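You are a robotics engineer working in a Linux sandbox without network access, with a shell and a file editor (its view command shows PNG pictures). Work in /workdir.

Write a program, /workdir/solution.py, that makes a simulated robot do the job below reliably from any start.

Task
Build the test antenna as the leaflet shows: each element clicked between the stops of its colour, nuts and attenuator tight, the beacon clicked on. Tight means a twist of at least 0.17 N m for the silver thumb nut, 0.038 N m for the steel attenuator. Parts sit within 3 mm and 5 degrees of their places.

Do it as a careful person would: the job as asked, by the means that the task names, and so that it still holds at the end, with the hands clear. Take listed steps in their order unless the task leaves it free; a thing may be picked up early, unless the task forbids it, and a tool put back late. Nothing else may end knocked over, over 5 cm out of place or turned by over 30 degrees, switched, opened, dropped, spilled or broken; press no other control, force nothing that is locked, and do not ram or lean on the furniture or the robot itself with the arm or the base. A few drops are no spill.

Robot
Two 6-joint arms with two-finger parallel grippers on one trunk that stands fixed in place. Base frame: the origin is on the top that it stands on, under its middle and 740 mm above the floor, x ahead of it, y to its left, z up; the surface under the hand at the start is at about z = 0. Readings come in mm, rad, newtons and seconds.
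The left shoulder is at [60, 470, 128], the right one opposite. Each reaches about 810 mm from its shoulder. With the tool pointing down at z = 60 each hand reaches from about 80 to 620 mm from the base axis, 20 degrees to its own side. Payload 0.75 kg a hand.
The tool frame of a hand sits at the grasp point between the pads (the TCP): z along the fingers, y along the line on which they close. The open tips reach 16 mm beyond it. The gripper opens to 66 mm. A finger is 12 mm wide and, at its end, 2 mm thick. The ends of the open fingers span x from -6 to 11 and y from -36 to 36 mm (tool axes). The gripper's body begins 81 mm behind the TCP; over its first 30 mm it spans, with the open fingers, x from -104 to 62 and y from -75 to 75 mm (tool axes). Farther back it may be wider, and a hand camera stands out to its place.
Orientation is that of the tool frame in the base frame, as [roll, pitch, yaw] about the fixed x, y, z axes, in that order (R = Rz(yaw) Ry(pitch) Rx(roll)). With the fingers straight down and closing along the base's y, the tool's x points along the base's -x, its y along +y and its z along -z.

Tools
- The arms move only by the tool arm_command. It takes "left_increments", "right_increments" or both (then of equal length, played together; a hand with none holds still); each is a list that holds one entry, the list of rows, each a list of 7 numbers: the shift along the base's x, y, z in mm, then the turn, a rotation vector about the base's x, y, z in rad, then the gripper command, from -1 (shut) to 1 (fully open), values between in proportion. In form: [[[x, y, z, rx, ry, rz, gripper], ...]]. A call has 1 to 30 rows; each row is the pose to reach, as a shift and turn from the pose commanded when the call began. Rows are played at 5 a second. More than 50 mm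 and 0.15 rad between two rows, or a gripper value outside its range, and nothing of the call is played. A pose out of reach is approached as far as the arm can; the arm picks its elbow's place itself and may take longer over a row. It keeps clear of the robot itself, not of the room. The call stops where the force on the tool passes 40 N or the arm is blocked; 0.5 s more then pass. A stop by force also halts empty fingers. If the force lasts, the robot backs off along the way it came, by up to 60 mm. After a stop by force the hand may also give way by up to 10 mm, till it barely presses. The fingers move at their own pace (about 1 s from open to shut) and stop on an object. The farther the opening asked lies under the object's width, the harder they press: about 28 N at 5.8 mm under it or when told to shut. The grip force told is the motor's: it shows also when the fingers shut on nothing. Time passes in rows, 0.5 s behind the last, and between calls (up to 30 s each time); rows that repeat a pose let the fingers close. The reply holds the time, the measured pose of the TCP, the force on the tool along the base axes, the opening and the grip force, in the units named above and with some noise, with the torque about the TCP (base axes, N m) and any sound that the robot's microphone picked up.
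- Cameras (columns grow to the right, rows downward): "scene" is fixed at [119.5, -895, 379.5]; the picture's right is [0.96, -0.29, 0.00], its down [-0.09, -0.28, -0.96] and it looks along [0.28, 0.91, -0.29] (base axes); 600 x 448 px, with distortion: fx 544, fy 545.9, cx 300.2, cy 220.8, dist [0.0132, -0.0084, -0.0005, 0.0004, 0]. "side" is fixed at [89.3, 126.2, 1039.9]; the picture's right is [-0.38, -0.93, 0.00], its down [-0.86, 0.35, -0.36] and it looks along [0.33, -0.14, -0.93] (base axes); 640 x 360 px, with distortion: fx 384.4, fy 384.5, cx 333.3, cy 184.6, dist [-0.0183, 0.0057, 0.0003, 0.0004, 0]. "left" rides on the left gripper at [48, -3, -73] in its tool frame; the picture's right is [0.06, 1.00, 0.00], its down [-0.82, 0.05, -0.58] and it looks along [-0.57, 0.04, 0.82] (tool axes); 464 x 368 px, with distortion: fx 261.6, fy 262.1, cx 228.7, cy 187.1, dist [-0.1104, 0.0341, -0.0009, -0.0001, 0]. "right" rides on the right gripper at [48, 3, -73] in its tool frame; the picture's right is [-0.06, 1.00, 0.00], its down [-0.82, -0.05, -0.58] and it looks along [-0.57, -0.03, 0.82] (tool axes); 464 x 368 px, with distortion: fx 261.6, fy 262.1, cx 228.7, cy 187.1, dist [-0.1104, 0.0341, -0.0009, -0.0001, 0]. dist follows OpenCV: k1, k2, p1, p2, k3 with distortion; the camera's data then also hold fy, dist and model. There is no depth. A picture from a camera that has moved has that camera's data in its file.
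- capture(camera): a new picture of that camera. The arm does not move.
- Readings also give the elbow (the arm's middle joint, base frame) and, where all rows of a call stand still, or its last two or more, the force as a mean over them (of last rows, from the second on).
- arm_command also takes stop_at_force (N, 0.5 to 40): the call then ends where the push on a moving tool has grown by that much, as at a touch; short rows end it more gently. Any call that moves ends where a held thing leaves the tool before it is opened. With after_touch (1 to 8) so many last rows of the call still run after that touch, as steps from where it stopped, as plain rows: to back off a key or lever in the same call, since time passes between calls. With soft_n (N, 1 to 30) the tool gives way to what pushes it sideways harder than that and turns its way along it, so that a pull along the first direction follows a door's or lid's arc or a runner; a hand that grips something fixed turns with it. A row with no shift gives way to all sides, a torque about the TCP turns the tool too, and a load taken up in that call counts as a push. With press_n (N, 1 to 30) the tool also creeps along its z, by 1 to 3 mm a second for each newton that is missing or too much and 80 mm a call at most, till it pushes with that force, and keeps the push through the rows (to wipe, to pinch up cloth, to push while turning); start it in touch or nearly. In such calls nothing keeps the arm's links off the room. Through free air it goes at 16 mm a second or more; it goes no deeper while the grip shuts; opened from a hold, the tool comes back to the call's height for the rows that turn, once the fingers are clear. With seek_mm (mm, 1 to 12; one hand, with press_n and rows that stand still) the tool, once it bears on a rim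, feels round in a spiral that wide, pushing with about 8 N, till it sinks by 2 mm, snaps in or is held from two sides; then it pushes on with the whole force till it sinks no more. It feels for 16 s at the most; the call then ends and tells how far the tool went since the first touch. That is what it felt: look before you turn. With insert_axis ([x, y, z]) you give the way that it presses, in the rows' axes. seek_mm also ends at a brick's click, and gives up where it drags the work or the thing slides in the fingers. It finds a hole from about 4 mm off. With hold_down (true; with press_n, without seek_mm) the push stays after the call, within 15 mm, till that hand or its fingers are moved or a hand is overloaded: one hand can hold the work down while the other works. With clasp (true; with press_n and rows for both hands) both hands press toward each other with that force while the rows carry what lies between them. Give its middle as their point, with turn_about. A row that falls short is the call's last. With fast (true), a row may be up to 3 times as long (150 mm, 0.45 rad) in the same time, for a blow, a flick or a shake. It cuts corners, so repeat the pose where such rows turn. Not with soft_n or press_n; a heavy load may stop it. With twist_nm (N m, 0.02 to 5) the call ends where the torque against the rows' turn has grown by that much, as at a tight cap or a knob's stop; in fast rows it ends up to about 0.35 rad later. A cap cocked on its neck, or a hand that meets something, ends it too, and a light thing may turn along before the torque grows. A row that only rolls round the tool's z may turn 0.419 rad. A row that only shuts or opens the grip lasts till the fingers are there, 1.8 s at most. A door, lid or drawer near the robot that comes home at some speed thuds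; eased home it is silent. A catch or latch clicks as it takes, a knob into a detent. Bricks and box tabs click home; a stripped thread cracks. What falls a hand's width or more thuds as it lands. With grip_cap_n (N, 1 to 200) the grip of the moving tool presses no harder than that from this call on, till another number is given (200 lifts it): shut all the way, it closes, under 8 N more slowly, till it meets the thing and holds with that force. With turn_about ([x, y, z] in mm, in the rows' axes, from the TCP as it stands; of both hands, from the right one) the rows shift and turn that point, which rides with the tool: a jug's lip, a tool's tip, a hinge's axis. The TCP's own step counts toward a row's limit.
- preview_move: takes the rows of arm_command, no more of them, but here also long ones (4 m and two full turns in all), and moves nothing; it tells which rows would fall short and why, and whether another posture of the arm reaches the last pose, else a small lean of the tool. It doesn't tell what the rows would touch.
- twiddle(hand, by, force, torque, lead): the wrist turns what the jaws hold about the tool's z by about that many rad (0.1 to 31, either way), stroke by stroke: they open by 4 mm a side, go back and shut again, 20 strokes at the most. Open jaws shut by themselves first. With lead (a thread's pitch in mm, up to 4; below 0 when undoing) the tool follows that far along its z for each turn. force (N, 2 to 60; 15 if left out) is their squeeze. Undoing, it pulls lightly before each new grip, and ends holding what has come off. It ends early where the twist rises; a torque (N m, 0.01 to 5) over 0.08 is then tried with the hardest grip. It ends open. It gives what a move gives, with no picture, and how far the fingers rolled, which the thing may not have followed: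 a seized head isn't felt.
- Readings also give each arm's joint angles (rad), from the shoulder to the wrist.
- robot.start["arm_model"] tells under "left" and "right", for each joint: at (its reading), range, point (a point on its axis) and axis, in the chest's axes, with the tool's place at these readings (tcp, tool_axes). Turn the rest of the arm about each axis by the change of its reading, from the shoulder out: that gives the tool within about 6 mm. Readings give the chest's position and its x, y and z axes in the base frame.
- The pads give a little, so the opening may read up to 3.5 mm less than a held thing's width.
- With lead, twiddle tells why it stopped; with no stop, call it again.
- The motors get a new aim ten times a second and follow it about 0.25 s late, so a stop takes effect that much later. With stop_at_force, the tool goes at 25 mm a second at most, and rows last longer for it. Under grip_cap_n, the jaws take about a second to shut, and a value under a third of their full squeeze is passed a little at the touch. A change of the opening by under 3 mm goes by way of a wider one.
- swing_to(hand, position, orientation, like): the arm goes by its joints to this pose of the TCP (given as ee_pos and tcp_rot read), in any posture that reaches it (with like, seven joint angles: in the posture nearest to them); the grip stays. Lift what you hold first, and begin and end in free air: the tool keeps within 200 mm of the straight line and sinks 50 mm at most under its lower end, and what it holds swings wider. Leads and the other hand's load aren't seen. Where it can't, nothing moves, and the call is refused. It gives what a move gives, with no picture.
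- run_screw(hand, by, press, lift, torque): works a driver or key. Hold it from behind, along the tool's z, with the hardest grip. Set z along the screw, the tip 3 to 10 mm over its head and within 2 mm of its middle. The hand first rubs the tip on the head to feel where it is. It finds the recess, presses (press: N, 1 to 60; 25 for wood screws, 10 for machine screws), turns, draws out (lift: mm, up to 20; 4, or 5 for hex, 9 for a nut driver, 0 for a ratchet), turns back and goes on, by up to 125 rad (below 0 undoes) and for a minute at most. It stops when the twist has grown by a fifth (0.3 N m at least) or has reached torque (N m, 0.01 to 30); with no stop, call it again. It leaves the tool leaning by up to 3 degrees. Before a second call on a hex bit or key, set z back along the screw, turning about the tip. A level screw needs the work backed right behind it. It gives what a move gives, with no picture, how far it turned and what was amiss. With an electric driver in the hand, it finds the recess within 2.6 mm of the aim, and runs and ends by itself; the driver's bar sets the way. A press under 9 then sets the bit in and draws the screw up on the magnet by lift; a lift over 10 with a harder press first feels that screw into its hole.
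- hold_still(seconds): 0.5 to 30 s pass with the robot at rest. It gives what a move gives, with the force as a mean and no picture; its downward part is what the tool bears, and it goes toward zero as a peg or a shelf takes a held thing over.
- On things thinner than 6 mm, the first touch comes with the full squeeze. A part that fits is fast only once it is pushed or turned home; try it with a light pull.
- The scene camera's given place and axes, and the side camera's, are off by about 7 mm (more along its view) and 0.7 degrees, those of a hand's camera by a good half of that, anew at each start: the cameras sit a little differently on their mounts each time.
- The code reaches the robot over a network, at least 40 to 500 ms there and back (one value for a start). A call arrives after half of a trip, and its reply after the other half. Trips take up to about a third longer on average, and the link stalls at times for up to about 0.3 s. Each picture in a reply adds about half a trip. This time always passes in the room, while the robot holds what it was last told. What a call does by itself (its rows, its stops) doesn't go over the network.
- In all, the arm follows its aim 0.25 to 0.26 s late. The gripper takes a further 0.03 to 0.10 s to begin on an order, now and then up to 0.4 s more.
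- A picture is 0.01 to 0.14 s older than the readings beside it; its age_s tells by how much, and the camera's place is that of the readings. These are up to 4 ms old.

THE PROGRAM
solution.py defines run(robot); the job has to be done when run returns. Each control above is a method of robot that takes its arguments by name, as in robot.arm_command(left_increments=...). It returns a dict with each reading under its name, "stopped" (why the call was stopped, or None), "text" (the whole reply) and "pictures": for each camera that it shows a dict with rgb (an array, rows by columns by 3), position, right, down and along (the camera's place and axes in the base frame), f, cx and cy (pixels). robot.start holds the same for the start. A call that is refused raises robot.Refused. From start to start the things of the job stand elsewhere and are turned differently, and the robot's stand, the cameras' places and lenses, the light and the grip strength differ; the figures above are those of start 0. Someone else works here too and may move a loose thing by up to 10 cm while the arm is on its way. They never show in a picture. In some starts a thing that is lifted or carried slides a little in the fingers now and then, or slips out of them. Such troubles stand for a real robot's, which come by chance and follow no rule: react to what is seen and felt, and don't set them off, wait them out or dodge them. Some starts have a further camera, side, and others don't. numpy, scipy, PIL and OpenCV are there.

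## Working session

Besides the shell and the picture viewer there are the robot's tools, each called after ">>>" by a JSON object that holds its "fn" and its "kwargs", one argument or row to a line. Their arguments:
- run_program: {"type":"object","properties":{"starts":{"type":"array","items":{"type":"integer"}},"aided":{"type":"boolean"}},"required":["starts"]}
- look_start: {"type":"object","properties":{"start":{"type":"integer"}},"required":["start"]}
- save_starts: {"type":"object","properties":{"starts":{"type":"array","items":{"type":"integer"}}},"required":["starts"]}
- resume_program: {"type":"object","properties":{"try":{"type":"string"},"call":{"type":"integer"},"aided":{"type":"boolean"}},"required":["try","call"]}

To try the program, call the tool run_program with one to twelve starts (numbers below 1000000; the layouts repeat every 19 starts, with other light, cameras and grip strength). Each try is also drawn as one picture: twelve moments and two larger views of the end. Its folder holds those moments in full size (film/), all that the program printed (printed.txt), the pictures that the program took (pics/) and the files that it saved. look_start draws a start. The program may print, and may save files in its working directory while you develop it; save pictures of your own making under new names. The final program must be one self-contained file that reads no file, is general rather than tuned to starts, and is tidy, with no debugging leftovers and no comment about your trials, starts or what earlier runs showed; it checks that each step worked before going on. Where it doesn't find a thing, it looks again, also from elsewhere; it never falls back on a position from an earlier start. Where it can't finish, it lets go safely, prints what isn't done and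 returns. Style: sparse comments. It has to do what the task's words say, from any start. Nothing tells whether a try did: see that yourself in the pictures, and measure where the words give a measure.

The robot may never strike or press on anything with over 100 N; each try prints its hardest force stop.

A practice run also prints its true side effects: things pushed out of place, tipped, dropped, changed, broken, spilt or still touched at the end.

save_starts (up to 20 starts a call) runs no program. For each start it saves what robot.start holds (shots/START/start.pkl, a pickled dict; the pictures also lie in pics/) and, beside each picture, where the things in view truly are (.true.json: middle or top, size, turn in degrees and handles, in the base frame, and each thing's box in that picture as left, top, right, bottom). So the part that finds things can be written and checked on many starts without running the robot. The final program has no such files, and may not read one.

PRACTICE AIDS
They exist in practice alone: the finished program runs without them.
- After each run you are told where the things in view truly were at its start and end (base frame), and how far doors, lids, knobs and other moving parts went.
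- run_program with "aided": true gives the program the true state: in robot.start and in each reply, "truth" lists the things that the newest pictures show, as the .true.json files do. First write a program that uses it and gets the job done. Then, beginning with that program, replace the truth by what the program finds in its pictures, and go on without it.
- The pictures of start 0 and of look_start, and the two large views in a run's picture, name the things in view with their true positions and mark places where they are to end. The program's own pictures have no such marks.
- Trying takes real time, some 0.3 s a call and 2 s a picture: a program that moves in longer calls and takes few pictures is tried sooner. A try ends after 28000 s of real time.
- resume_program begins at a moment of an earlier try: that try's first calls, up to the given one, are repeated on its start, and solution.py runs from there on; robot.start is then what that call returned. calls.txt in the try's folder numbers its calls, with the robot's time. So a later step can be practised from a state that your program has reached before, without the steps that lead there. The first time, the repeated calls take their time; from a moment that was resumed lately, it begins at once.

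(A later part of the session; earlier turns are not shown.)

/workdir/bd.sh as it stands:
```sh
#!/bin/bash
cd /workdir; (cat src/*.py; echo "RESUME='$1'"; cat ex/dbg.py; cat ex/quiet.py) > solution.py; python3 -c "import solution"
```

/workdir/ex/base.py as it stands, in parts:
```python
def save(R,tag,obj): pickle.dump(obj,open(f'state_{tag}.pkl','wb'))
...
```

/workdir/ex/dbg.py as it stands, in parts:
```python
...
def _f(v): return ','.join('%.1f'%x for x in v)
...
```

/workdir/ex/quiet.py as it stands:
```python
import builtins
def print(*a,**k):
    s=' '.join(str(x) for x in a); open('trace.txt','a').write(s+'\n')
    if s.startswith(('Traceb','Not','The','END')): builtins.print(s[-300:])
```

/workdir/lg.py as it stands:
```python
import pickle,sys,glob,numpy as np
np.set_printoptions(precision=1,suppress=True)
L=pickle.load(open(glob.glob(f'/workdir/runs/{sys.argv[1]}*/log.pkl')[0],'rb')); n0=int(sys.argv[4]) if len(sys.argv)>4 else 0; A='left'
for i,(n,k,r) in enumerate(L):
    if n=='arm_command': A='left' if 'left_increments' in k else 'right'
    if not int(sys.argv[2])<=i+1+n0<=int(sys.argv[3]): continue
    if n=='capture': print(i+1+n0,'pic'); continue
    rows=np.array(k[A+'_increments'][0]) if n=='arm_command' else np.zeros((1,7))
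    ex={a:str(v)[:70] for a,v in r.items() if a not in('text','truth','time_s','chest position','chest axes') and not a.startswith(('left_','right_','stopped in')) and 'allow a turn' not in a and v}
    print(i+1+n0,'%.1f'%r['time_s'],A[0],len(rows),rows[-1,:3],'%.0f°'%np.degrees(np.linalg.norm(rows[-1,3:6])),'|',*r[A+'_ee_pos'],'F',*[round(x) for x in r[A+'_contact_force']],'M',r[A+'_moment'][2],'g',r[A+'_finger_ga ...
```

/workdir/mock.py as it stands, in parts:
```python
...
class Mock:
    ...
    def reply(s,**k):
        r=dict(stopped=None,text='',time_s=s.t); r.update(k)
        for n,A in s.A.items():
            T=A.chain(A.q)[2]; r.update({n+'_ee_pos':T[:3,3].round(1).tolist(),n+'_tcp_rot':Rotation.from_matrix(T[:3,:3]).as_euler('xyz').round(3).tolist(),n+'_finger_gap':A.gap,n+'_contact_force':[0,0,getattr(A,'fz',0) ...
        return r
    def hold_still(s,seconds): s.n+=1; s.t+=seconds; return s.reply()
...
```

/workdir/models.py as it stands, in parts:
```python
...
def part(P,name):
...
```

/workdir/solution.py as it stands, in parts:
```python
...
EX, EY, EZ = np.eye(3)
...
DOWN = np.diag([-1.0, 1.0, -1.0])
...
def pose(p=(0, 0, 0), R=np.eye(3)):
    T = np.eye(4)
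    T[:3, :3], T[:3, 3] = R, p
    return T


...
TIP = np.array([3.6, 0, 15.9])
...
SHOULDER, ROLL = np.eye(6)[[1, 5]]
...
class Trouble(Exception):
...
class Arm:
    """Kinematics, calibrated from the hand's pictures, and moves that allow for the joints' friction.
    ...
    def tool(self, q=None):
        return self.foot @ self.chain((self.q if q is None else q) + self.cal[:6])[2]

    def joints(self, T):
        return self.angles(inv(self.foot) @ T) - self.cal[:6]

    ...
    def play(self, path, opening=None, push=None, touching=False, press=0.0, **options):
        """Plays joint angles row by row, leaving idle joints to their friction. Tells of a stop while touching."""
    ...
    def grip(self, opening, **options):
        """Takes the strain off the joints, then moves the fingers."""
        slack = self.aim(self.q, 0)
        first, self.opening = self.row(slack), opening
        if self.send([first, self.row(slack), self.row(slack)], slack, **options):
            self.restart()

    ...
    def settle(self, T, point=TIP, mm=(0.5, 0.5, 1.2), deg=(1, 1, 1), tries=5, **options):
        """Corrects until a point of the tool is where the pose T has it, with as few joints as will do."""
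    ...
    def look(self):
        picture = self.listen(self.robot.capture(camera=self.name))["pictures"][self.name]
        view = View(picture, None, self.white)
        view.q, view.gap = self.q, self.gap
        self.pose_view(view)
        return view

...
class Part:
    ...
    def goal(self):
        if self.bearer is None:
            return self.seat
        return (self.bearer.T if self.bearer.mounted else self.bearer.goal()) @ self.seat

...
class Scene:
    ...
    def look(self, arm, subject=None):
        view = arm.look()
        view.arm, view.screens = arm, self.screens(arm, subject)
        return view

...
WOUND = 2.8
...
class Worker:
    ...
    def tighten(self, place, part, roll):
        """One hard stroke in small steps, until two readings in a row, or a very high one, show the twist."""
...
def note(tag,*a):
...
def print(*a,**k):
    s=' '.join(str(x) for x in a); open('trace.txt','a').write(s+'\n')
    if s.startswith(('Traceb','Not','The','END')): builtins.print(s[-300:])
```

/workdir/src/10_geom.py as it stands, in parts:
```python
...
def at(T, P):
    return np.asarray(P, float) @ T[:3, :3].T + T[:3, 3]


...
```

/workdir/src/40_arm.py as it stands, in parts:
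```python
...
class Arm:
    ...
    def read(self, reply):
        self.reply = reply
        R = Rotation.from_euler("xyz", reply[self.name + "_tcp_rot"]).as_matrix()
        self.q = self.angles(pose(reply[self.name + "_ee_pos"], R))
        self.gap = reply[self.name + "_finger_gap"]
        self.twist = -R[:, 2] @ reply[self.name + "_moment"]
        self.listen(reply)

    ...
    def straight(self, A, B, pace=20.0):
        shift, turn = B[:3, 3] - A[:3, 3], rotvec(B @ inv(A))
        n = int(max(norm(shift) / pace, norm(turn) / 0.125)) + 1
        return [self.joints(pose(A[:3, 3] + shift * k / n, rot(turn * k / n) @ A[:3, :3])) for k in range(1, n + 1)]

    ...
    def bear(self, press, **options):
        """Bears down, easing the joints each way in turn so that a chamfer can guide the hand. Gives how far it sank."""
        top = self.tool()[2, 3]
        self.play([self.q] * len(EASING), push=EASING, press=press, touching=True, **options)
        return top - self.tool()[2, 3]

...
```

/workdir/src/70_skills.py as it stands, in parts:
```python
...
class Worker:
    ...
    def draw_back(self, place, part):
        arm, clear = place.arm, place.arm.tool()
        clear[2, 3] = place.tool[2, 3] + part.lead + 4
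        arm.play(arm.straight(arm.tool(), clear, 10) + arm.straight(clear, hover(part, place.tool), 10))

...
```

```bash
cd /workdir && python3 lg.py 042_start236 1 1000 | grep pop; python3 lg.py 042_start238 1 1000 | grep pop; cat ex/xb.py; python3 lg.py 042_start239 714 729;  python3 lg.py 042_start239 763 768; python3 lg.py 042_start239 804 811; python3 lg.py 042_start240 748 752; python3 -c "
from PIL import Image
import glob
fs=['runs/042_start230/d0605_hold.jpg','runs/042_start230/d0599_sight.jpg','runs/042_start230/d0640_sight.jpg',sorted(glob.glob('runs/042_start229/d07*_confirm.jpg'))[0]]
W=Image.new('RGB',(1400,1100))
for i,f in enumerate(fs): W.paste(Image.open(f),(i%2*700,i//2*550))
W.save('v_att.png')
"
```

```text
888 1633.4 l 10 [-0.2  0.3 -6.1] 1° | 361.5 132.4 191.0 F 0 0 6 M -0.04 g 20.1 23.1 ['heardsnap, pop']
620 1105.7 l 19 [-0.1  0.2 -0.3] 140° | 366.3 45.7 145.7 F 3 -5 4 M 0.04 g 13.5 1.5 ['heardpop']
712 1277.5 r 10 [  2.3   2.9 -24.7] 2° | 355.8 40.0 181.4 F 2 4 8 M -0.02 g 20.7 21.6 ['heardpop, snap']
def setup(R):
    global J,S,W,A,P,D,axis
    J=Job(R); S=J.scene; W=J.worker; A=S.arms[0]; R.n=629
    for a in S.arms: a.read(R.start); a.trim[:]=0; a.doubt=np.diag(np.tile(JITTER,3)**2/4); a.restart()
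    A.opening=23.6; A.parked=False
    for p in S.parts:
        if p.mounted: p.T=p.goal()
    P=S.parts[-2]; D=P.bearer; axis=P.goal()[:3,3]+[-.5,.5,0]; P.T=None; A.heard=''
def tr(z=2):
    v=S.look(A); t=[(x['name'][:5],x['centre'],x['yaw'],x['tilt']) for x in REC.log[-1][2]['truth'] if 'atten' in x['name'] or 'dipole' in x['name']]
    T,_,sc=fit([v],P.shape,pose(axis+z*EZ),spread(np.array([.6,.6,3]),.5),(8,4,3)); print('   att',T[:3,3]-axis,'%.2f'%sc,t); cv2.imwrite('d%04d.jpg'%REC.n,_draw(v,[(P.shape,T)],2)); return T
def st(tag):
    T=A.tool(); print(REC.n,tag,at(T,12*EZ)-axis,'r',(A.angles(A.command)-A.q-A.lag(A.q)[0])/DEG,'F',A.force.round(),'M',A.reply['left_moment'][2],'g',A.gap,A.reply['left_grasp_force'],A.heard); h=A.heard; A.heard=''; return h
def raw(d,**k):
    T=shifted(A.command,d); A.send([A.row(T)],T,**k)
def over(yaw,z): return pose(axis+(25.9+z)*EZ,rz(yaw)@DOWN)
def centre(q5,z,c=None):
    A.roll(q5); q=A.joints(pose((axis if c is None else c)+(25.9+z)*EZ,DOWN)); T=A.tool(q+ROLL*(q5-q[5])); A.settle(T,12*EZ,mm=(.6,.6,2),deg=(1,1,5),tries=6); return T
def resnap():
    A.grip(34); T=over(0,0); A.roll(A.joints(T)[5]); A.settle(T,12*EZ); G=shifted(T,-24*EZ); A.line(G,pace=5); A.settle(G,12*EZ); A.grip(0,grip_cap_n=12); st('dip shut')
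    for n in (5,10,15):
        A.play([A.q],push=SHOULDER,press=n,touching=True)
        if 'snap' in st('press%d'%n): break
    A.grip(34); A.line(T,pace=5); st('resnapped')
714 1375.4 l 1 [-0.7 -0.5 -0. ] 0° | 365.3 42.4 156.1 F 1 -1 2 M 0.0 g 12.6 33.3 
715 1377.0 l 4 [ 0.6  3.  10.3] 2° | 365.0 42.8 149.5 F 12 -14 3 M -0.03 g 12.6 32.6 
716 1379.7 l 10 [ -0.   -1.7 -23.1] 3° | 365.1 42.9 148.3 F 4 -5 11 M 0.01 g 12.6 33.3 
717 1382.4 l 10 [ 0.   0.2 -2.2] 0° | 365.2 42.9 148.3 F -3 5 4 M 0.01 g 12.6 32.6 
718 1383.9 l 3 [ 0.1  0.1 15.3] 2° | 365.1 43.0 148.1 F -1 0 -2 M 0.04 g 31.1 0.2 
719 1387.0 l 12 [-0.   0.2 -0.2] 270° | 365.2 42.5 149.2 F 6 -9 3 M -0.02 g 23.1 0.0 
720 1387.8 l 1 [2.4 0.2 3.9] 1° | 365.5 42.8 150.2 F -6 7 -4 M -0.03 g 23.1 0.0 
721 1388.8 l 1 [1.  0.2 0.9] 0° | 367.0 43.4 152.3 F -6 8 -5 M 0.0 g 23.1 0.1 
722 1389.6 l 1 [-0.9 -0.7 -0. ] 0° | 367.1 43.3 152.5 F -4 5 -4 M 0.01 g 23.1 0.1 
723 1390.5 l 1 [-1.3  0.6 -3.5] 1° | 366.1 42.3 152.2 F 4 -7 4 M -0.04 g 23.1 0.1 
724 1391.4 l 1 [ 0.4  0.7 -0.6] 0° | 366.1 42.3 151.2 F 4 -9 4 M -0.03 g 23.1 0.1 
725 1392.5 l 1 [ 0.4  0.7 -0. ] 0° | 366.1 43.1 149.3 F 5 -9 3 M 0.03 g 23.1 0.0 
726 1393.5 l 1 [ 0.8 -0.6  3. ] 0° | 366.0 44.0 150.2 F -4 7 -4 M 0.01 g 23.1 0.1 
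727 1395.4 l 3 [-1.8 -0.1 -1.2] 0° | 366.6 44.2 151.5 F -5 8 -1 M 0.02 g 13.8 1.2 
728 1400.7 l 23 [  0.9  -0.3 -10.8] 155° | 366.2 43.5 147.9 F -9 12 -1 M 0.03 g 13.2 2.6 
729 1405.4 l 20 [-0.1  0.2 -0.3] 148° | 366.5 43.5 145.7 F 4 -4 4 M 0.01 g 13.2 2.5 ['heardpop']
763 1465.8 l 3 [-0.8  0.4 10.7] 1° | 366.5 43.2 145.5 F 7 -9 2 M 0.01 g 23.3 0.0 
764 1468.9 l 12 [ 0.3 -0.2 -0.2] 279° | 366.2 43.5 145.7 F -4 5 -4 M -0.01 g 23.3 0.1 
765 1469.8 l 1 [-0.   0.  -0.1] 23° | 366.6 42.9 144.7 F 1 -1 -1 M -0.01 g 23.3 0.0 
766 1470.7 l 1 [ 0.4 -0.6  6.9] 0° | 366.3 43.6 150.4 F -5 6 -5 M 0.01 g 23.3 0.1 
767 1471.6 l 1 [ 0.8 -1.1  0. ] 0° | 367.0 42.7 151.4 F -2 4 -2 M 0.03 g 23.3 0.2 
768 1474.7 l 3 [-0.8  1.3 -1.1] 0° | 366.9 42.7 150.5 F 2 -2 0 M 0.03 g 13.4 4.1 ['heardpop']
804 1548.9 l 3 [-0.7  1.   7.1] 1° | 365.6 43.7 146.7 F -6 8 -5 M -0.02 g 23.3 0.1 
805 1552.2 l 12 [-0.3  0.6  1.1] 279° | 365.4 43.5 148.1 F -7 8 -5 M 0.01 g 23.3 0.1 
806 1553.1 l 1 [-0.   0.  -0.1] 23° | 365.5 43.4 148.4 F 2 -2 1 M -0.02 g 23.3 0.0 
807 1554.0 l 1 [ 2.2 -2.2  4.5] 1° | 366.9 41.8 149.2 F 1 2 -1 M 0.01 g 23.3 0.1 
808 1554.9 l 1 [-0.6  0.9 -0. ] 0° | 366.7 42.1 149.4 F -4 5 -3 M -0.04 g 23.3 0.1 
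809 1555.8 l 1 [0.  0.5 0. ] 0° | 366.5 42.7 150.4 F -5 8 -4 M 0.0 g 23.3 0.0 
810 1558.4 l 3 [-0.8  0.1 -1. ] 0° | 366.8 43.5 151.8 F -7 11 0 M 0.0 g 13.3 3.0 
811 1562.9 l 19 [  0.7   0.3 -11.5] 125° | 367.7 42.8 148.0 F 1 -2 3 M 0.08 g 13.6 1.6 ['heardpop']
748 1372.6 l 1 [-0.6  0.2 -0.8] 0° | 364.2 90.2 147.7 F 8 -11 2 M -0.01 g 23.7 0.0 
749 1373.5 l 1 [ 0.5 -0.6  2.4] 1° | 364.7 90.6 147.9 F 7 -6 0 M -0.01 g 23.7 0.1 
750 1374.4 l 1 [-0.3 -0.9  1.9] 0° | 364.9 89.2 149.2 F 5 -6 1 M 0.01 g 23.7 0.2 
751 1377.5 l 3 [ 1.6  0.2 -9.5] 1° | 364.5 88.5 149.5 F 2 -4 1 M 0.02 g 14.0 1.9 
752 1385.7 l 21 [ -0.   -1.2 -11.7] 137° | 364.9 89.3 145.7 F -4 4 2 M 0.01 g 11.3 2.4 ['heardpop']
```

View /workdir/v_att.png

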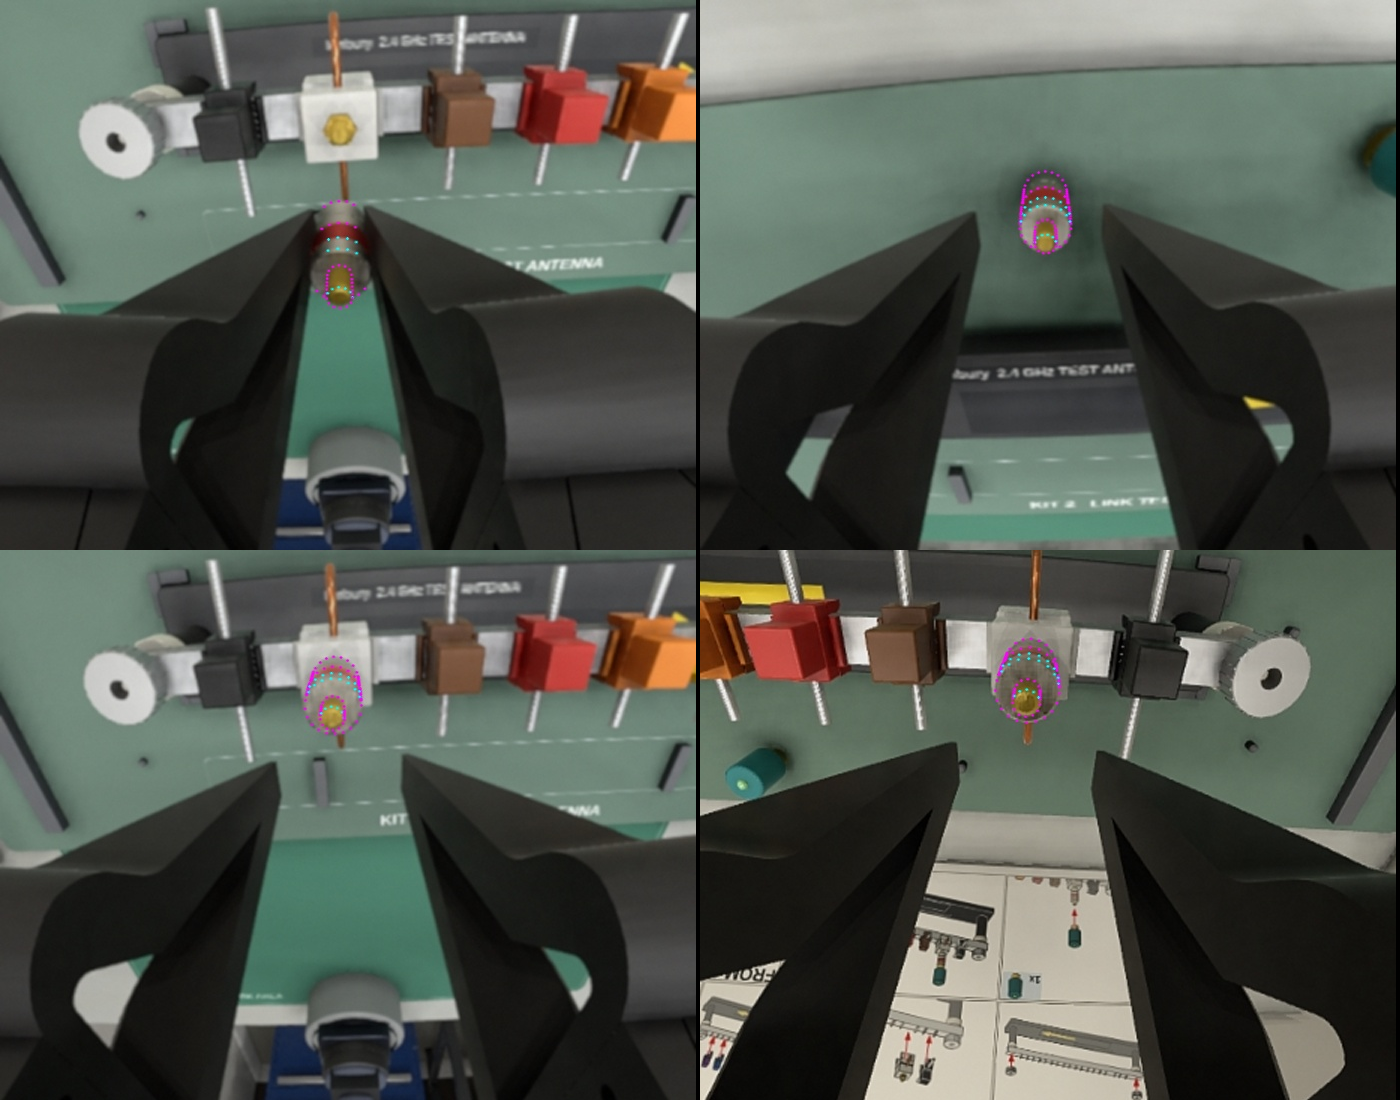

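```bash
cd /workdir && cp -r src src_042 && cat > bx3.sh <<'E'
#!/bin/bash
cd /workdir; ./bd.sh /workdir/runs/$1; cat ex/$2.py >> solution.py; python3 -c "import solution"
E
chmod +x bx3.sh; cat > ex/x13.py <<'E'
PATIENCE=100
SCRIPT=[(1,14.0,3,.13),(1,14.4,3,.13),(1,13.6,3,.13),(-1,14.0,1,.13),(-1,14.0,5,.13),(1,14.0,3,.25),(1,14.0,3,.41),(-1,14.2,2,.25),(-1,14.2,2,.25),(1,14.2,2,.25),(1,14.2,2,.25),(1,14.,2,.25),(1,14.,2,.13),(1,14.,2,.13)]
def tr(A):
    v=JOB.scene.look(A); print('     ',[(x['name'][:5],x['centre'],x['yaw'],x['tilt']) for x in REC.log[-1][2].get('truth',[]) if 'atten' in x['name'] or 'dipole' in x['name']]); cv2.imwrite('d%04d.jpg'%REC.n,v.raw[...,::-1])
def roll(self, to, pace=0.41, press=0.0, **options):
    path = np.linspace(self.q, self.q + ROLL * (to - self.q[5]), int(abs(to - self.q[5]) / pace) + 2)
    push = ROLL * np.sign(to - self.q[5]) + SHOULDER * bool(press)
    return self.play([path[0], *path] if press else path[1:], push=push, touching=self.opening<15, press=press, fast=pace > 0.14, **options)
Arm.roll=roll
def screw_home(self,place,part):
    arm,side=place.arm,place.arm.side
    across = arm.joints(pose(part.T[:3, 3], DOWN))[5] % np.pi - np.pi / 2
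    while SCRIPT:
        d,op,h,pace=SCRIPT.pop(0); a=d*side*WOUND; print('stroke',d,op,h,pace)
        arm.roll(a,opening=23.6)
        height = part.goal()[2, 3] + 1 + h + TIP[2]
        q = arm.joints(pose((*part.T[:2, 3], height), DOWN)); tool = arm.tool(q + ROLL * (a - q[5]))
        arm.settle(tool, 14 * EZ, mm=(0.6, 0.5, 2), deg=(1, 1, 5), tries=7)
        note("centred", arm, tool); tr(arm)
        arm.grip(op,grip_cap_n=200); note('shut',arm,tool)
        for to in (a/3,-a/3,-a):
            for _ in range(3):
                s=arm.roll(to,pace); note('rolled',arm,tool); 
                if not s: break
        arm.grip(23.6); tr(arm)
        if 'pop' in arm.heard: raise Trouble('pop')
    part.slack=1
    print(self.tighten(place,part,across)); tr(arm)
    arm.roll(arm.joints(place.tool)[5], opening=place.opening)
Worker.screw_home=screw_home
E
./bx3.sh 042_start230/ck594.pkl x13; sed -n 592,597p runs/042_start230/calls.txt | cut -c1-100
```

```text
592 1004.5 s arm_command
593 1006.1 s arm_command
594 1006.2 s capture
595 1013.4 s arm_command
596 1014.9 s arm_command
597 1015.0 s capture
```

>>> {"fn": "resume_program", "kwargs": {
  "try": "042_start230",
  "call": 594,
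  "aided": true
}}

```text
start 230: the program ran to its end; ended at 1530 s after 344 calls; force stops 0; side effects: none; picture: runs/043_start230/film.png
truly, at the start (base frame, mm): aluminium boom middle [273.0, -110.0, 24.0], turned -90.0 degrees; black post middle [168.0, 3.0, 23.0], turned 12.0 degrees; cream bush middle [113.0, -44.0, 6.0], turned -111.0 degrees; black post middle [382.0, -352.0, 31.0], turned 122.0 degrees; cream bush middle [131.0, -154.0, 6.0], turned -127.0 degrees; silver thumb nut middle [306.0, 114.0, 15.0], turned -136.0 degrees; silver thumb nut middle [295.0, -346.0, 15.0], turned -90.0 degrees; black reflector middle [434.0, -460.0, 24.0], turned 66.0 degrees; white dipole middle [196.0, 234.0, 20.0], turned -22.0 degrees; brown director middle [499.0, -278.0, 20.0], turned -82.0 degrees; red director middle [529.0, 154.0, 16.0], turned 10.0 degrees; orange director middle [500.0, -397.0, 16.0], turned -176.0 degrees; yellow director middle [194.0, 143.0, 16.0], turned 7.0 degrees; green director middle [236.0, -424.0, 24.0], turned 1.0 degrees; blue director middle [359.0, 253.0, 24.0], turned -115.0 degrees; purple director middle [240.0, 126.0, 24.0], turned 34.0 degrees
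truly, at the end (base frame, mm): aluminium boom middle [365.0, -110.0, 89.0], turned -90.0 degrees; black post middle [364.0, 66.0, 45.0], turned 52.0 degrees; cream bush middle [364.0, 65.0, 74.0], turned -82.0 degrees; black post middle [365.0, -286.0, 45.0], turned 138.0 degrees; cream bush middle [365.0, -285.0, 74.0], turned -172.0 degrees; silver thumb nut middle [365.0, 66.0, 102.0], turned -10.0 degrees; silver thumb nut middle [365.0, -286.0, 102.0], turned -113.0 degrees; black reflector middle [365.0, 28.0, 102.0], turned 90.0 degrees; white dipole middle [365.0, -8.0, 105.0], turned -90.0 degrees; red director middle [365.0, -80.0, 102.0], turned -90.0 degrees; orange director middle [365.0, -114.0, 102.0], turned -91.0 degrees; yellow director middle [365.0, -148.0, 102.0], turned -90.0 degrees; green director middle [365.0, -182.0, 102.0], turned -89.0 degrees; blue director middle [365.0, -216.0, 102.0], turned 92.0 degrees; purple director middle [365.0, -250.0, 102.0], turned -92.0 degrees; steel attenuator middle [365.0, -8.0, 137.0], turned -18.0 degrees
The antenna is built.
END real 1001 calls 938 t1530 cpu 15
```

```bash
cd /workdir; cut -c1-130 runs/043_start230/trace.txt | sed 's/; the commanded pose.*//; s/\.0,/,/g; s/\.0\]/]/g' | head -190
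```

```text
594 t0 carry attenuator True right p0 c1.8/1.1 o18 [453.  60.  18.] [368. 102. 130.]
  597 sight 0.65 0.1,-0.1,0.1 r 0,0.1,-0.0
  599 sight 0.65 0,0.2,-0.1 r 0,0.2,-0.0
  602 grip 0.2,-0.1,-0.2 F 4,4,0 M0.02 q-2.35 g 12.6 snap
  605 hold 0.84 0.4,-0.1,-0.2 r -0.2,-0.5,-0.0
  605 aim 0.88 0.3,0.5,0.3 r 0,-0.1,0.1
  611 over 0.2,0.1,9.0 F -9,-15,-6 M-0.02 q-2.18 g 12.6 snap
  612 lower 3 -0.2,-0.3,1.8 F 12,17,3 M-0.04 q-2.18 g 12.6 
  613 bear 4 -0.2,-0,1.6 F 4,4,11 M-0.02 q-2.18 g 12.6 
stroke 1 14.0 3 0.13
  617 centred -0.4,0,-1.7 F -4,-6,-4 M-0.03 q-2.80 g 23.6 
      [('white', [365, -8, 105], -90, 0)]
  619 shut -0.4,-0.4,-3.3 F 7,10,2 M-0.04 q-2.80 g 14.0 
   HEARD 620 pop
  620 rolled -2.9,0.9,-1.2 F 6,10,3 M-0.04 q-0.94 g 14.1 pop
  621 rolled -2,0.3,-2.5 F -3,-5,-4 M-0.01 q0.93 g 14.0 pop
  622 rolled -4.6,2.3,-0.7 F 2,4,1 M-0.11 q2.79 g 13.6 pop
      [('white', [365, -8, 107], -88, 0)]
Trouble: pop
Trouble: no free way for the hand
  629 sight 0.74 0.2,0.5,1.7 r 0.2,-0.4,1.8
  633 grip -0.1,-0.3,1.5 F -2,-3,-0 M0.02 q-2.18 g 20.6 pop
  634 lower 2 -0,0,1.9 F -4,-7,-1 M0.02 q-2.18 g 20.6 
  635 bear 4 -0.1,-0,0.4 F 7,10,15 M-0.01 q-2.18 g 20.6 snap
  638 confirm 0.80 0.4,0.4,0.2 r 0.2,-0.6,1.5
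  640 sight 0.59 -0.1,-0.2,-0.8 r 0,0.1,-0.0
stroke 1 14.4 3 0.13
  649 centred 0.1,0.1,0.3 F -9,-13,-4 M0.00 q-2.81 g 23.2 
      [('white', [365, -8, 105], -89, 0)]
  651 shut 0.4,0.2,1.9 F -6,-9,-5 M0.03 q-2.81 g 14.5 
  652 rolled 0.6,-0.2,5.6 F -7,-10,-5 M-0.02 q-0.94 g 14.6 
  653 rolled 1,0.3,9.8 F -7,-10,-5 M-0.03 q0.93 g 14.6 
  654 rolled 0.8,0.7,9.7 F 8,12,4 M-0.03 q2.80 g 14.6 
      [('white', [365, -8, 105], -89, 0)]
stroke 1 13.6 3 0.13
  665 centred -0.2,0.4,3.9 F -10,-16,-5 M-0.00 q-2.81 g 23.5 
      [('white', [365, -8, 105], -89, 0)]
  667 shut 0.2,0.2,4.2 F 1,1,-2 M0.03 q-2.80 g 13.8 
  668 rolled 0.6,-0.7,7.7 F -2,-4,-2 M-0.02 q-0.94 g 13.8 
  669 rolled -0.4,0,3.4 F 6,10,1 M-0.06 q0.93 g 13.8 
  670 rolled 0.1,-0.1,1.6 F 9,13,5 M-0.05 q2.80 g 13.9 
      [('white', [365, -8, 105], -89, 0)]
stroke -1 14.0 1 0.13
  680 centred 0.2,-0,0.9 F -0,-1,-2 M-0.02 q2.80 g 24.0 
      [('white', [365, -8, 105], -89, 0)]
  682 shut 0.2,-0.1,2.3 F -1,-1,-2 M-0.02 q2.80 g 13.9 
  683 rolled 0.9,-0.2,0.3 F 3,7,0 M0.04 q0.94 g 14.2 
  684 rolled -0.1,0.2,4.2 F -7,-11,-5 M0.04 q-0.93 g 14.2 
  685 rolled -0,-0.1,2.6 F 9,13,4 M-0.01 q-2.79 g 14.3 
      [('white', [365, -8, 105], -89, 0)]
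stroke -1 14.0 5 0.13
  690 centred -0.3,-0.2,1.2 F -5,-7,-5 M0.02 q2.80 g 24.2 
      [('white', [365, -8, 105], -89, 0)]
  692 shut -0.3,-0.5,0.9 F 8,12,4 M0.00 q2.80 g 13.7 
  693 rolled 1.2,-0.7,-0.3 F -1,-1,-4 M0.06 q0.94 g 14.7 
  694 rolled 0.3,-0,0.7 F 6,11,4 M-0.01 q-0.93 g 14.1 
  695 rolled 0.2,-0,-1.3 F 10,13,3 M0.00 q-2.80 g 14.0 
      [('white', [365, -8, 105], -89, 0)]
stroke 1 14.0 3 0.25
  699 centred 0.3,-0.2,0.8 F 8,11,4 M-0.01 q-2.79 g 24.2 
      [('white', [365, -8, 105], -89, 0)]
  701 shut -0,-0.2,-4.2 F 10,15,4 M-0.01 q-2.79 g 14.0 
   HEARD 702 pop
  702 rolled -0.3,-0.2,-1.0 F -6,-9,-4 M-0.05 q-0.93 g 13.9 pop
  703 rolled -0.8,-0,-3.0 F -4,-6,-5 M-0.03 q0.93 g 14.0 pop
  704 rolled -0.4,-0.7,-5.4 F -5,-6,-5 M0.02 q2.80 g 14.1 popsnap
      [('white', [365, -8, 105], -92, 0)]
Trouble: pop
  711 sight 0.61 0.2,0,-0.3 r 0.1,-0,0.0
stroke 1 14.0 3 0.41
  716 centred 0.3,-0.5,-1.4 F -3,-4,-4 M-0.04 q-2.80 g 23.3 
      [('white', [365, -8, 105], -92, 0)]
  718 shut 0.1,-0.2,0.7 F -6,-8,-5 M-0.02 q-2.80 g 14.4 
  719 rolled 0.8,-1.2,1.5 F -7,-9,-5 M0.04 q-0.94 g 14.5 
  720 rolled 0.2,-0.2,2.9 F 6,12,4 M-0.04 q0.93 g 14.3 
  721 rolled 0.2,-0.1,2.6 F -5,-7,-5 M0.00 q2.79 g 14.3 
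      [('white', [365, -8, 105], -92, 0)]
stroke -1 14.2 2 0.25
  724 centred 0.3,-0.2,-0.5 F 9,14,4 M-0.04 q2.80 g 23.3 
      [('white', [365, -8, 105], -92, 0)]
  726 shut 0.2,-0.4,-0.1 F -5,-7,-5 M0.06 q2.80 g 14.2 
  727 rolled 0.7,-0.2,1.8 F 3,4,0 M0.05 q0.93 g 14.2 
  728 rolled 0.4,0,4.8 F 6,11,5 M0.01 q-0.93 g 14.8 
  729 rolled 0.6,0.2,2.5 F 8,14,4 M0.02 q-2.80 g 14.2 
      [('white', [365, -8, 105], -92, 0)]
stroke -1 14.2 2 0.25
  740 centred -1.1,-1.2,-2.0 F -4,-5,-4 M0.03 q2.80 g 23.1 
      [('white', [365, -8, 105], -92, 0)]
  742 shut -0.5,-1.7,-1.5 F -4,-5,-4 M0.02 q2.80 g 14.1 
  743 rolled 1.6,-0.5,0.7 F 3,3,-1 M0.03 q0.93 g 14.6 
  744 rolled 0,0.2,2.2 F 0,3,-0 M-0.01 q-0.93 g 14.4 
  745 rolled 0.1,0.1,1.1 F 7,11,3 M0.03 q-2.80 g 14.1 
      [('white', [365, -8, 105], -92, 0)]
stroke 1 14.2 2 0.25
  752 centred -0.4,-0.4,-1.9 F -2,-3,-4 M-0.04 q-2.80 g 23.1 
      [('white', [365, -8, 105], -92, 0)]
  754 shut -0.4,-0.2,-2.8 F 8,12,4 M-0.01 q-2.80 g 14.3 
  755 rolled -0.4,0.4,1.9 F 7,10,4 M-0.01 q-0.94 g 14.3 
  756 rolled 0,-0.1,3.7 F -1,-3,-2 M-0.03 q0.93 g 14.3 
  757 rolled -0.3,-0.5,2.1 F 9,12,3 M0.02 q2.80 g 14.3 
      [('white', [365, -8, 105], -92, 0)]
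stroke 1 14.2 2 0.25
  763 centred 0.1,-0.5,-0.5 F 8,10,4 M0.04 q-2.80 g 23.2 
      [('white', [365, -8, 105], -92, 0)]
  765 shut -0.3,-0.3,-0.9 F 8,12,3 M0.00 q-2.80 g 13.9 
  766 rolled -0.2,0,0.1 F 5,7,0 M0.02 q-0.94 g 14.4 
  767 rolled -0.2,-0.3,0.6 F 5,7,2 M-0.04 q0.93 g 14.2 
  768 rolled -0.4,-0.7,-1.0 F 9,13,4 M-0.02 q2.79 g 14.2 
      [('white', [365, -8, 105], -92, 0)]
stroke 1 14.0 2 0.25
  774 centred -0.5,-0.1,-1.2 F -1,-1,-1 M-0.05 q-2.80 g 23.2 
      [('white', [365, -8, 105], -92, 0)]
  776 shut -0.5,-0.6,-1.1 F -3,-2,-3 M0.04 q-2.80 g 14.4 
  777 rolled -0.3,0.1,0.7 F 0,1,-1 M0.01 q-0.94 g 14.3 
  778 rolled -0.7,-0.2,1.8 F 6,9,2 M-0.03 q0.93 g 14.1 
  779 rolled -0.5,-0.7,2.3 F -2,-5,-3 M-0.04 q2.80 g 14.2 
      [('white', [365, -8, 105], -92, 0)]
stroke 1 14.0 2 0.13
  785 centred -0,-0.1,1.4 F 6,9,4 M0.04 q-2.80 g 23.1 
      [('white', [365, -8, 105], -92, 0)]
  787 shut 0.1,-0.1,3.8 F -5,-7,-4 M0.01 q-2.80 g 14.3 
  788 rolled 0.4,0.1,6.7 F 2,2,0 M-0.00 q-0.94 g 14.4 
  789 rolled 0.5,-0.2,6.6 F -2,-2,-2 M0.03 q0.93 g 14.3 
  790 rolled -0.1,-0.2,6.3 F -0,0,-0 M0.02 q2.79 g 14.3 
      [('white', [365, -8, 105], -92, 0)]
stroke 1 14.0 2 0.13
  798 centred 0.4,0.1,-0.3 F 3,5,4 M-0.03 q-2.81 g 23.3 
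      [('white', [365, -8, 105], -92, 0)]
  800 shut 0.2,-0.4,-1.6 F 3,4,-0 M-0.00 q-2.81 g 14.2 
  801 rolled -0.3,-0.5,-4.5 F -3,-4,-4 M-0.02 q-0.94 g 14.3 
  802 rolled -0.2,-0,-1.3 F -5,-7,-3 M-0.06 q0.93 g 14.2 
  803 rolled -0.1,-0.2,-2.9 F -2,-4,-3 M-0.01 q2.80 g 14.2 
      [('white', [365, -8, 105], -92, 0)]
  813 centred -0.8,-0.2,-2.0 F 2,3,4 M0.00 q-1.11 g 23.2 
   HEARD 814 pop
  815 turn 1.0 False -0.6,0.3,-5.0 F -8,-14,0 M0.02 q-1.11 g 12.6 pop
Trouble: an element came loose
  819 sight 0.78 0.1,0.1,0.4 r 0,-0.5,-1.3
  823 grip -0.2,-0.2,1.6 F 6,8,1 M0.02 q-2.17 g 20.8 popsnap
  824 lower 0 0,0,0.4 F -3,-4,0 M0.04 q-2.17 g 20.8 
  825 bear 4 -0,0.1,0.2 F 3,6,13 M-0.03 q-2.17 g 20.8 
  826 bear 7 -0,0.1,0.2 F 5,7,14 M0.00 q-2.17 g 20.8 
  827 bear 10 0,0.1,0.2 F 2,3,13 M-0.02 q-2.17 g 20.8 
  828 bear 14 0.2,0.2,-0.0 F -6,-8,9 M0.05 q-2.17 g 20.8 
  829 bear 18 0.3,0.2,-0.0 F 2,4,18 M0.02 q-2.17 g 20.8 
  832 confirm 0.81 0.2,0.2,0.3 r 0.4,-0.5,-0.1
  834 sight 0.62 0,-0.3,-0.3 r 0.1,0.1,0.0
  844 centred -0.1,-0.6,-0.4 F -10,-15,-4 M-0.00 q-1.11 g 24.0 
   HEARD 845 pop
  846 turn 1.0 False -0.8,0.2,-3.9 F -7,-10,2 M-0.04 q-1.11 g 12.6 pop
Trouble: an element came loose
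  850 sight 0.74 -0.3,-0.1,-0.0 r 0.1,-0.4,0.3
  855 grip -0.2,0.3,0.4 F -2,-2,0 M-0.01 q-2.17 g 21.0 pop
  856 lower -0 -0,0,0.2 F -1,-2,0 M0.01 q-2.17 g 21.0 
  857 bear 4 0.2,0.1,-0.2 F 5,8,16 M0.00 q-2.17 g 21.0 snap
  860 confirm 0.81 0.2,0,0.1 r -0.1,-0.5,-0.3
  862 sight 0.61 -0.1,0.2,0.5 r -0,0,0.0
  869 centred -0.3,0,-0.7 F -3,-4,-5 M0.02 q-1.10 g 23.8 
   HEARD 871 pop
  871 turn 1.0 False -0.7,0.9,-4.6 F -4,-6,7 M0.01 q-1.10 g 12.6 pop
Trouble: an element came loose
  875 sight 0.76 -0.1,-0,0.2 r 0.2,-0.4,0.3
  880 grip 0.4,0.1,0.7 F 9,12,6 M0.00 q-2.18 g 20.8 popsnap
  881 lower 0 0,0,0.2 F 8,12,5 M-0.02 q-2.18 g 20.8 
  882 bear 4 -0.1,0.2,0.1 F -0,-2,9 M0.02 q-2.18 g 20.8 
  883 bear 7 -0.1,0.1,-0.0 F -8,-12,4 M-0.05 q-2.18 g 20.8 
  884 bear 10 -0.1,0.1,-0.0 F -7,-11,7 M-0.03 q-2.18 g 20.8 
  885 bear 14 -0.1,0.3,-0.1 F -4,-7,11 M0.02 q-2.18 g 20.8 
  886 bear 18 -0.1,0.3,-0.1 F -2,-4,14 M0.01 q-2.18 g 20.8 
  889 confirm 0.80 0.4,0.2,0.6 r 0.3,-0.5,0.3
  891 sight 0.61 0.1,0,0.1 r 0.1,-0,0.0
  901 centred 0.3,-0.1,0.2 F -2,-1,1 M0.03 q-1.10 g 23.6 
  904 turn 0.8 False -0.6,1.7,1.5 F 7,11,17 M-0.02 q-0.95 g 12.2 
  905 turn 0.7 False -0.5,1.7,1.5 F -4,-6,6 M-0.06 q-0.80 g 12.2 
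  906 turn 0.5 False -0.2,1.8,1.5 F 6,8,16 M-0.05 q-0.65 g 12.2 
  907 turn 0.4 False 0.3,1.6,1.6 F -6,-11,3 M-0.05 q-0.49 g 12.2 
  908 turn 0.2 False 0.6,1.7,1.5 F 7,10,16 M-0.02 q-0.34 g 12.2 
  909 turn 0.1 False 0.8,1.8,1.5 F 7,9,18 M-0.04 q-0.19 g 12.2 
  910 turn -0.1 False 1.1,1.8,1.5 F -7,-11,3 M-0.04 q-0.04 g 12.2 
  911 turn -0.2 False 1.3,1.7,1.4 F -6,-10,4 M-0.04 q0.11 g 12.2 
False
      [('white', [365, -8, 105], -90, 0)]
  916 confirm 0.73 0,0.3,0.0 r -0,-0,0.0
916 t1483 carry beacon True right p12 c1.5/0.9 o18 [461. -47.  28.] [366. 102. 166.]
  919 sight 0.58 -0.6,0.3,0.1 r 0.1,0.1,-0.0
  921 sight 0.62 -0.6,-0.1,-0.3 r 0.2,-0,-0.0
  923 grip 0.3,0.2,0.5 F -6,-4,0 M-0.02 q1.76 g 20.2 
  927 hold 0.85 0.4,0,-0.5 r -0.5,1.3,-0.0
  927 aim 0.71 0.1,-0.2,0.0 r -0,-0,-0.0
  931 over 0.5,0.4,10.9 F -8,-14,-6 M0.05 q-2.14 g 20.1 
```

```bash
cd /workdir && cat > ex/x14.py <<'E'
PATIENCE=100
SCRIPT=[(1,13.0,3,.25)]*3+[(-1,13.0,3,.25)]*2+[(1,13.0,2,.41)]*2+[(-1,12.4,3,.25)]*2+[(1,12.4,3,.25)]*2+[(1,13,3,.25)]
def st(arm,tag,tool):
    print(' ',REC.n,tag,_f(at(arm.tool(),15*EZ)-at(tool,15*EZ)),'F',arm.force.round(),'M%.2f'%arm.twist,'q%.2f'%arm.q[5],'g',arm.gap,arm.reply[arm.name+'_grasp_force'],arm.reply.get('heard') or '')
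def roll(self, to, pace=0.41, press=0.0, **options):
    path = np.linspace(self.q, self.q + ROLL * (to - self.q[5]), int(abs(to - self.q[5]) / pace) + 2)
    push = ROLL * np.sign(to - self.q[5]) + SHOULDER * bool(press)
    return self.play([path[0], *path] if press else path[1:], push=push, touching=bool(press) or not self.opening, press=press, fast=pace > 0.14, **options)
Arm.roll=roll
FIRST=[1]
def screw_home(self,place,part):
    arm,side=place.arm,place.arm.side
    across = arm.joints(pose(part.T[:3, 3], DOWN))[5] % np.pi - np.pi / 2
    def over(h,r):
        q = arm.joints(pose((*part.T[:2, 3], part.goal()[2, 3] + h + TIP[2]), DOWN)); return arm.tool(q + ROLL * (r - q[5]))
    tool=over(-3.5,across)
    if FIRST:
        FIRST.pop()
        for k in range(12): arm.read(REC.hold_still(seconds=.5)); st(arm,'still',tool)
    arm.roll(across,opening=20)
    arm.settle(over(4,across), 14 * EZ, mm=(0.6, 0.6, 4), deg=(1, 1, 5), tries=7); st(arm,'centred',tool)
    arm.play(arm.straight(arm.tool(),tool,3),opening=17,touching=True); st(arm,'down',tool)
    arm.bear(3); st(arm,'bear',tool)
    while SCRIPT:
        d,op,press,pace=SCRIPT.pop(0); a=d*side*WOUND; print('stroke',d,op,press,pace)
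        arm.roll(a,.41,press,opening=17); st(arm,'wound',tool)
        for to in (a/3,-a/3,-a):
            for _ in range(3):
                s=arm.roll(to,pace,press,opening=op); st(arm,'rolled',tool)
                if not s: break
        if arm.heard.count('pop')>arm.heard.count('snap'): arm.grip(32); raise Trouble('pop')
    arm.roll(side*WOUND,.41,3,opening=17); st(arm,'wound',tool)
    for k in range(22): arm.roll(arm.q[5]-side*.2,.13,3,opening=12.4); st(arm,'step',tool)
    arm.grip(32); self.draw_back(place,part); v=JOB.scene.look(arm)
    print('     ',[(x['name'][:5],x['centre'],x['yaw'],x['tilt']) for x in REC.log[-1][2].get('truth',[]) if 'atten' in x['name'] or 'dipole' in x['name']])
    raise RuntimeError('end')
Worker.screw_home=screw_home
E
./bx3.sh 042_start230/ck594.pkl x14
```

```text
(no output)
```

>>> {"fn": "resume_program", "kwargs": {
  "try": "042_start230",
  "call": 594,
  "aided": true
}}

```text
start 230: the program ran to its end; ended at 3666 s after 701 calls; force stops 0; side effects: none; picture: runs/044_start230/film.png
truly, at the start (base frame, mm): aluminium boom middle [273.0, -110.0, 24.0], turned -90.0 degrees; black post middle [168.0, 3.0, 23.0], turned 12.0 degrees; cream bush middle [113.0, -44.0, 6.0], turned -111.0 degrees; black post middle [382.0, -352.0, 31.0], turned 122.0 degrees; cream bush middle [131.0, -154.0, 6.0], turned -127.0 degrees; silver thumb nut middle [306.0, 114.0, 15.0], turned -136.0 degrees; silver thumb nut middle [295.0, -346.0, 15.0], turned -90.0 degrees; black reflector middle [434.0, -460.0, 24.0], turned 66.0 degrees; white dipole middle [196.0, 234.0, 20.0], turned -22.0 degrees; brown director middle [499.0, -278.0, 20.0], turned -82.0 degrees; red director middle [529.0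, 154.0, 16.0], turned 10.0 degrees; orange director middle [500.0, -397.0, 16.0], turned -176.0 degrees; yellow director middle [194.0, 143.0, 16.0], turned 7.0 degrees; green director middle [236.0, -424.0, 24.0], turned 1.0 degrees; blue director middle [359.0, 253.0, 24.0], turned -115.0 degrees; purple director middle [240.0, 126.0, 24.0], turned 34.0 degrees
truly, at the end (base frame, mm): aluminium boom middle [366.0, -109.0, 89.0], turned -90.0 degrees; black post middle [365.0, 67.0, 45.0], turned 52.0 degrees; cream bush middle [365.0, 66.0, 74.0], turned -82.0 degrees; black post middle [365.0, -285.0, 45.0], turned 138.0 degrees; cream bush middle [365.0, -285.0, 74.0], turned -172.0 degrees; silver thumb nut middle [366.0, 67.0, 102.0], turned -10.0 degrees; silver thumb nut middle [365.0, -285.0, 102.0], turned -113.0 degrees; black reflector middle [366.0, 29.0, 102.0], turned 90.0 degrees; white dipole middle [140.0, -158.0, 12.0], turned 2.0 degrees; brown director middle [366.0, -45.0, 102.0], turned -90.0 degrees; red director middle [366.0, -79.0, 102.0], turned -90.0 degrees; orange director middle [366.0, -113.0, 102.0], turned -91.0 degrees; yellow director middle [366.0, -147.0, 102.0], turned -90.0 degrees; green director middle [366.0, -181.0, 102.0], turned -89.0 degrees; blue director middle [366.0, -215.0, 102.0], turned 91.0 degrees; purple director middle [366.0, -249.0, 102.0], turned -92.0 degrees
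ws]}, **options))
              ~~~~~~~~~~~~~~~~~~~~~~^^^^^^^^^^^^^^^^^^^^^^^^^^^^^^^^^^^^^^^^^^^^^^^^^^
  File "solution.py", line 1907, in call
    if time.time()-T00>LIMIT: raise RuntimeError('out of time')
                              ^^^^^^^^^^^^^^^^^^^^^^^^^^^^^^^^^
RuntimeError: out of time

END real 5121 calls 1295 t3665 cpu 2200
```

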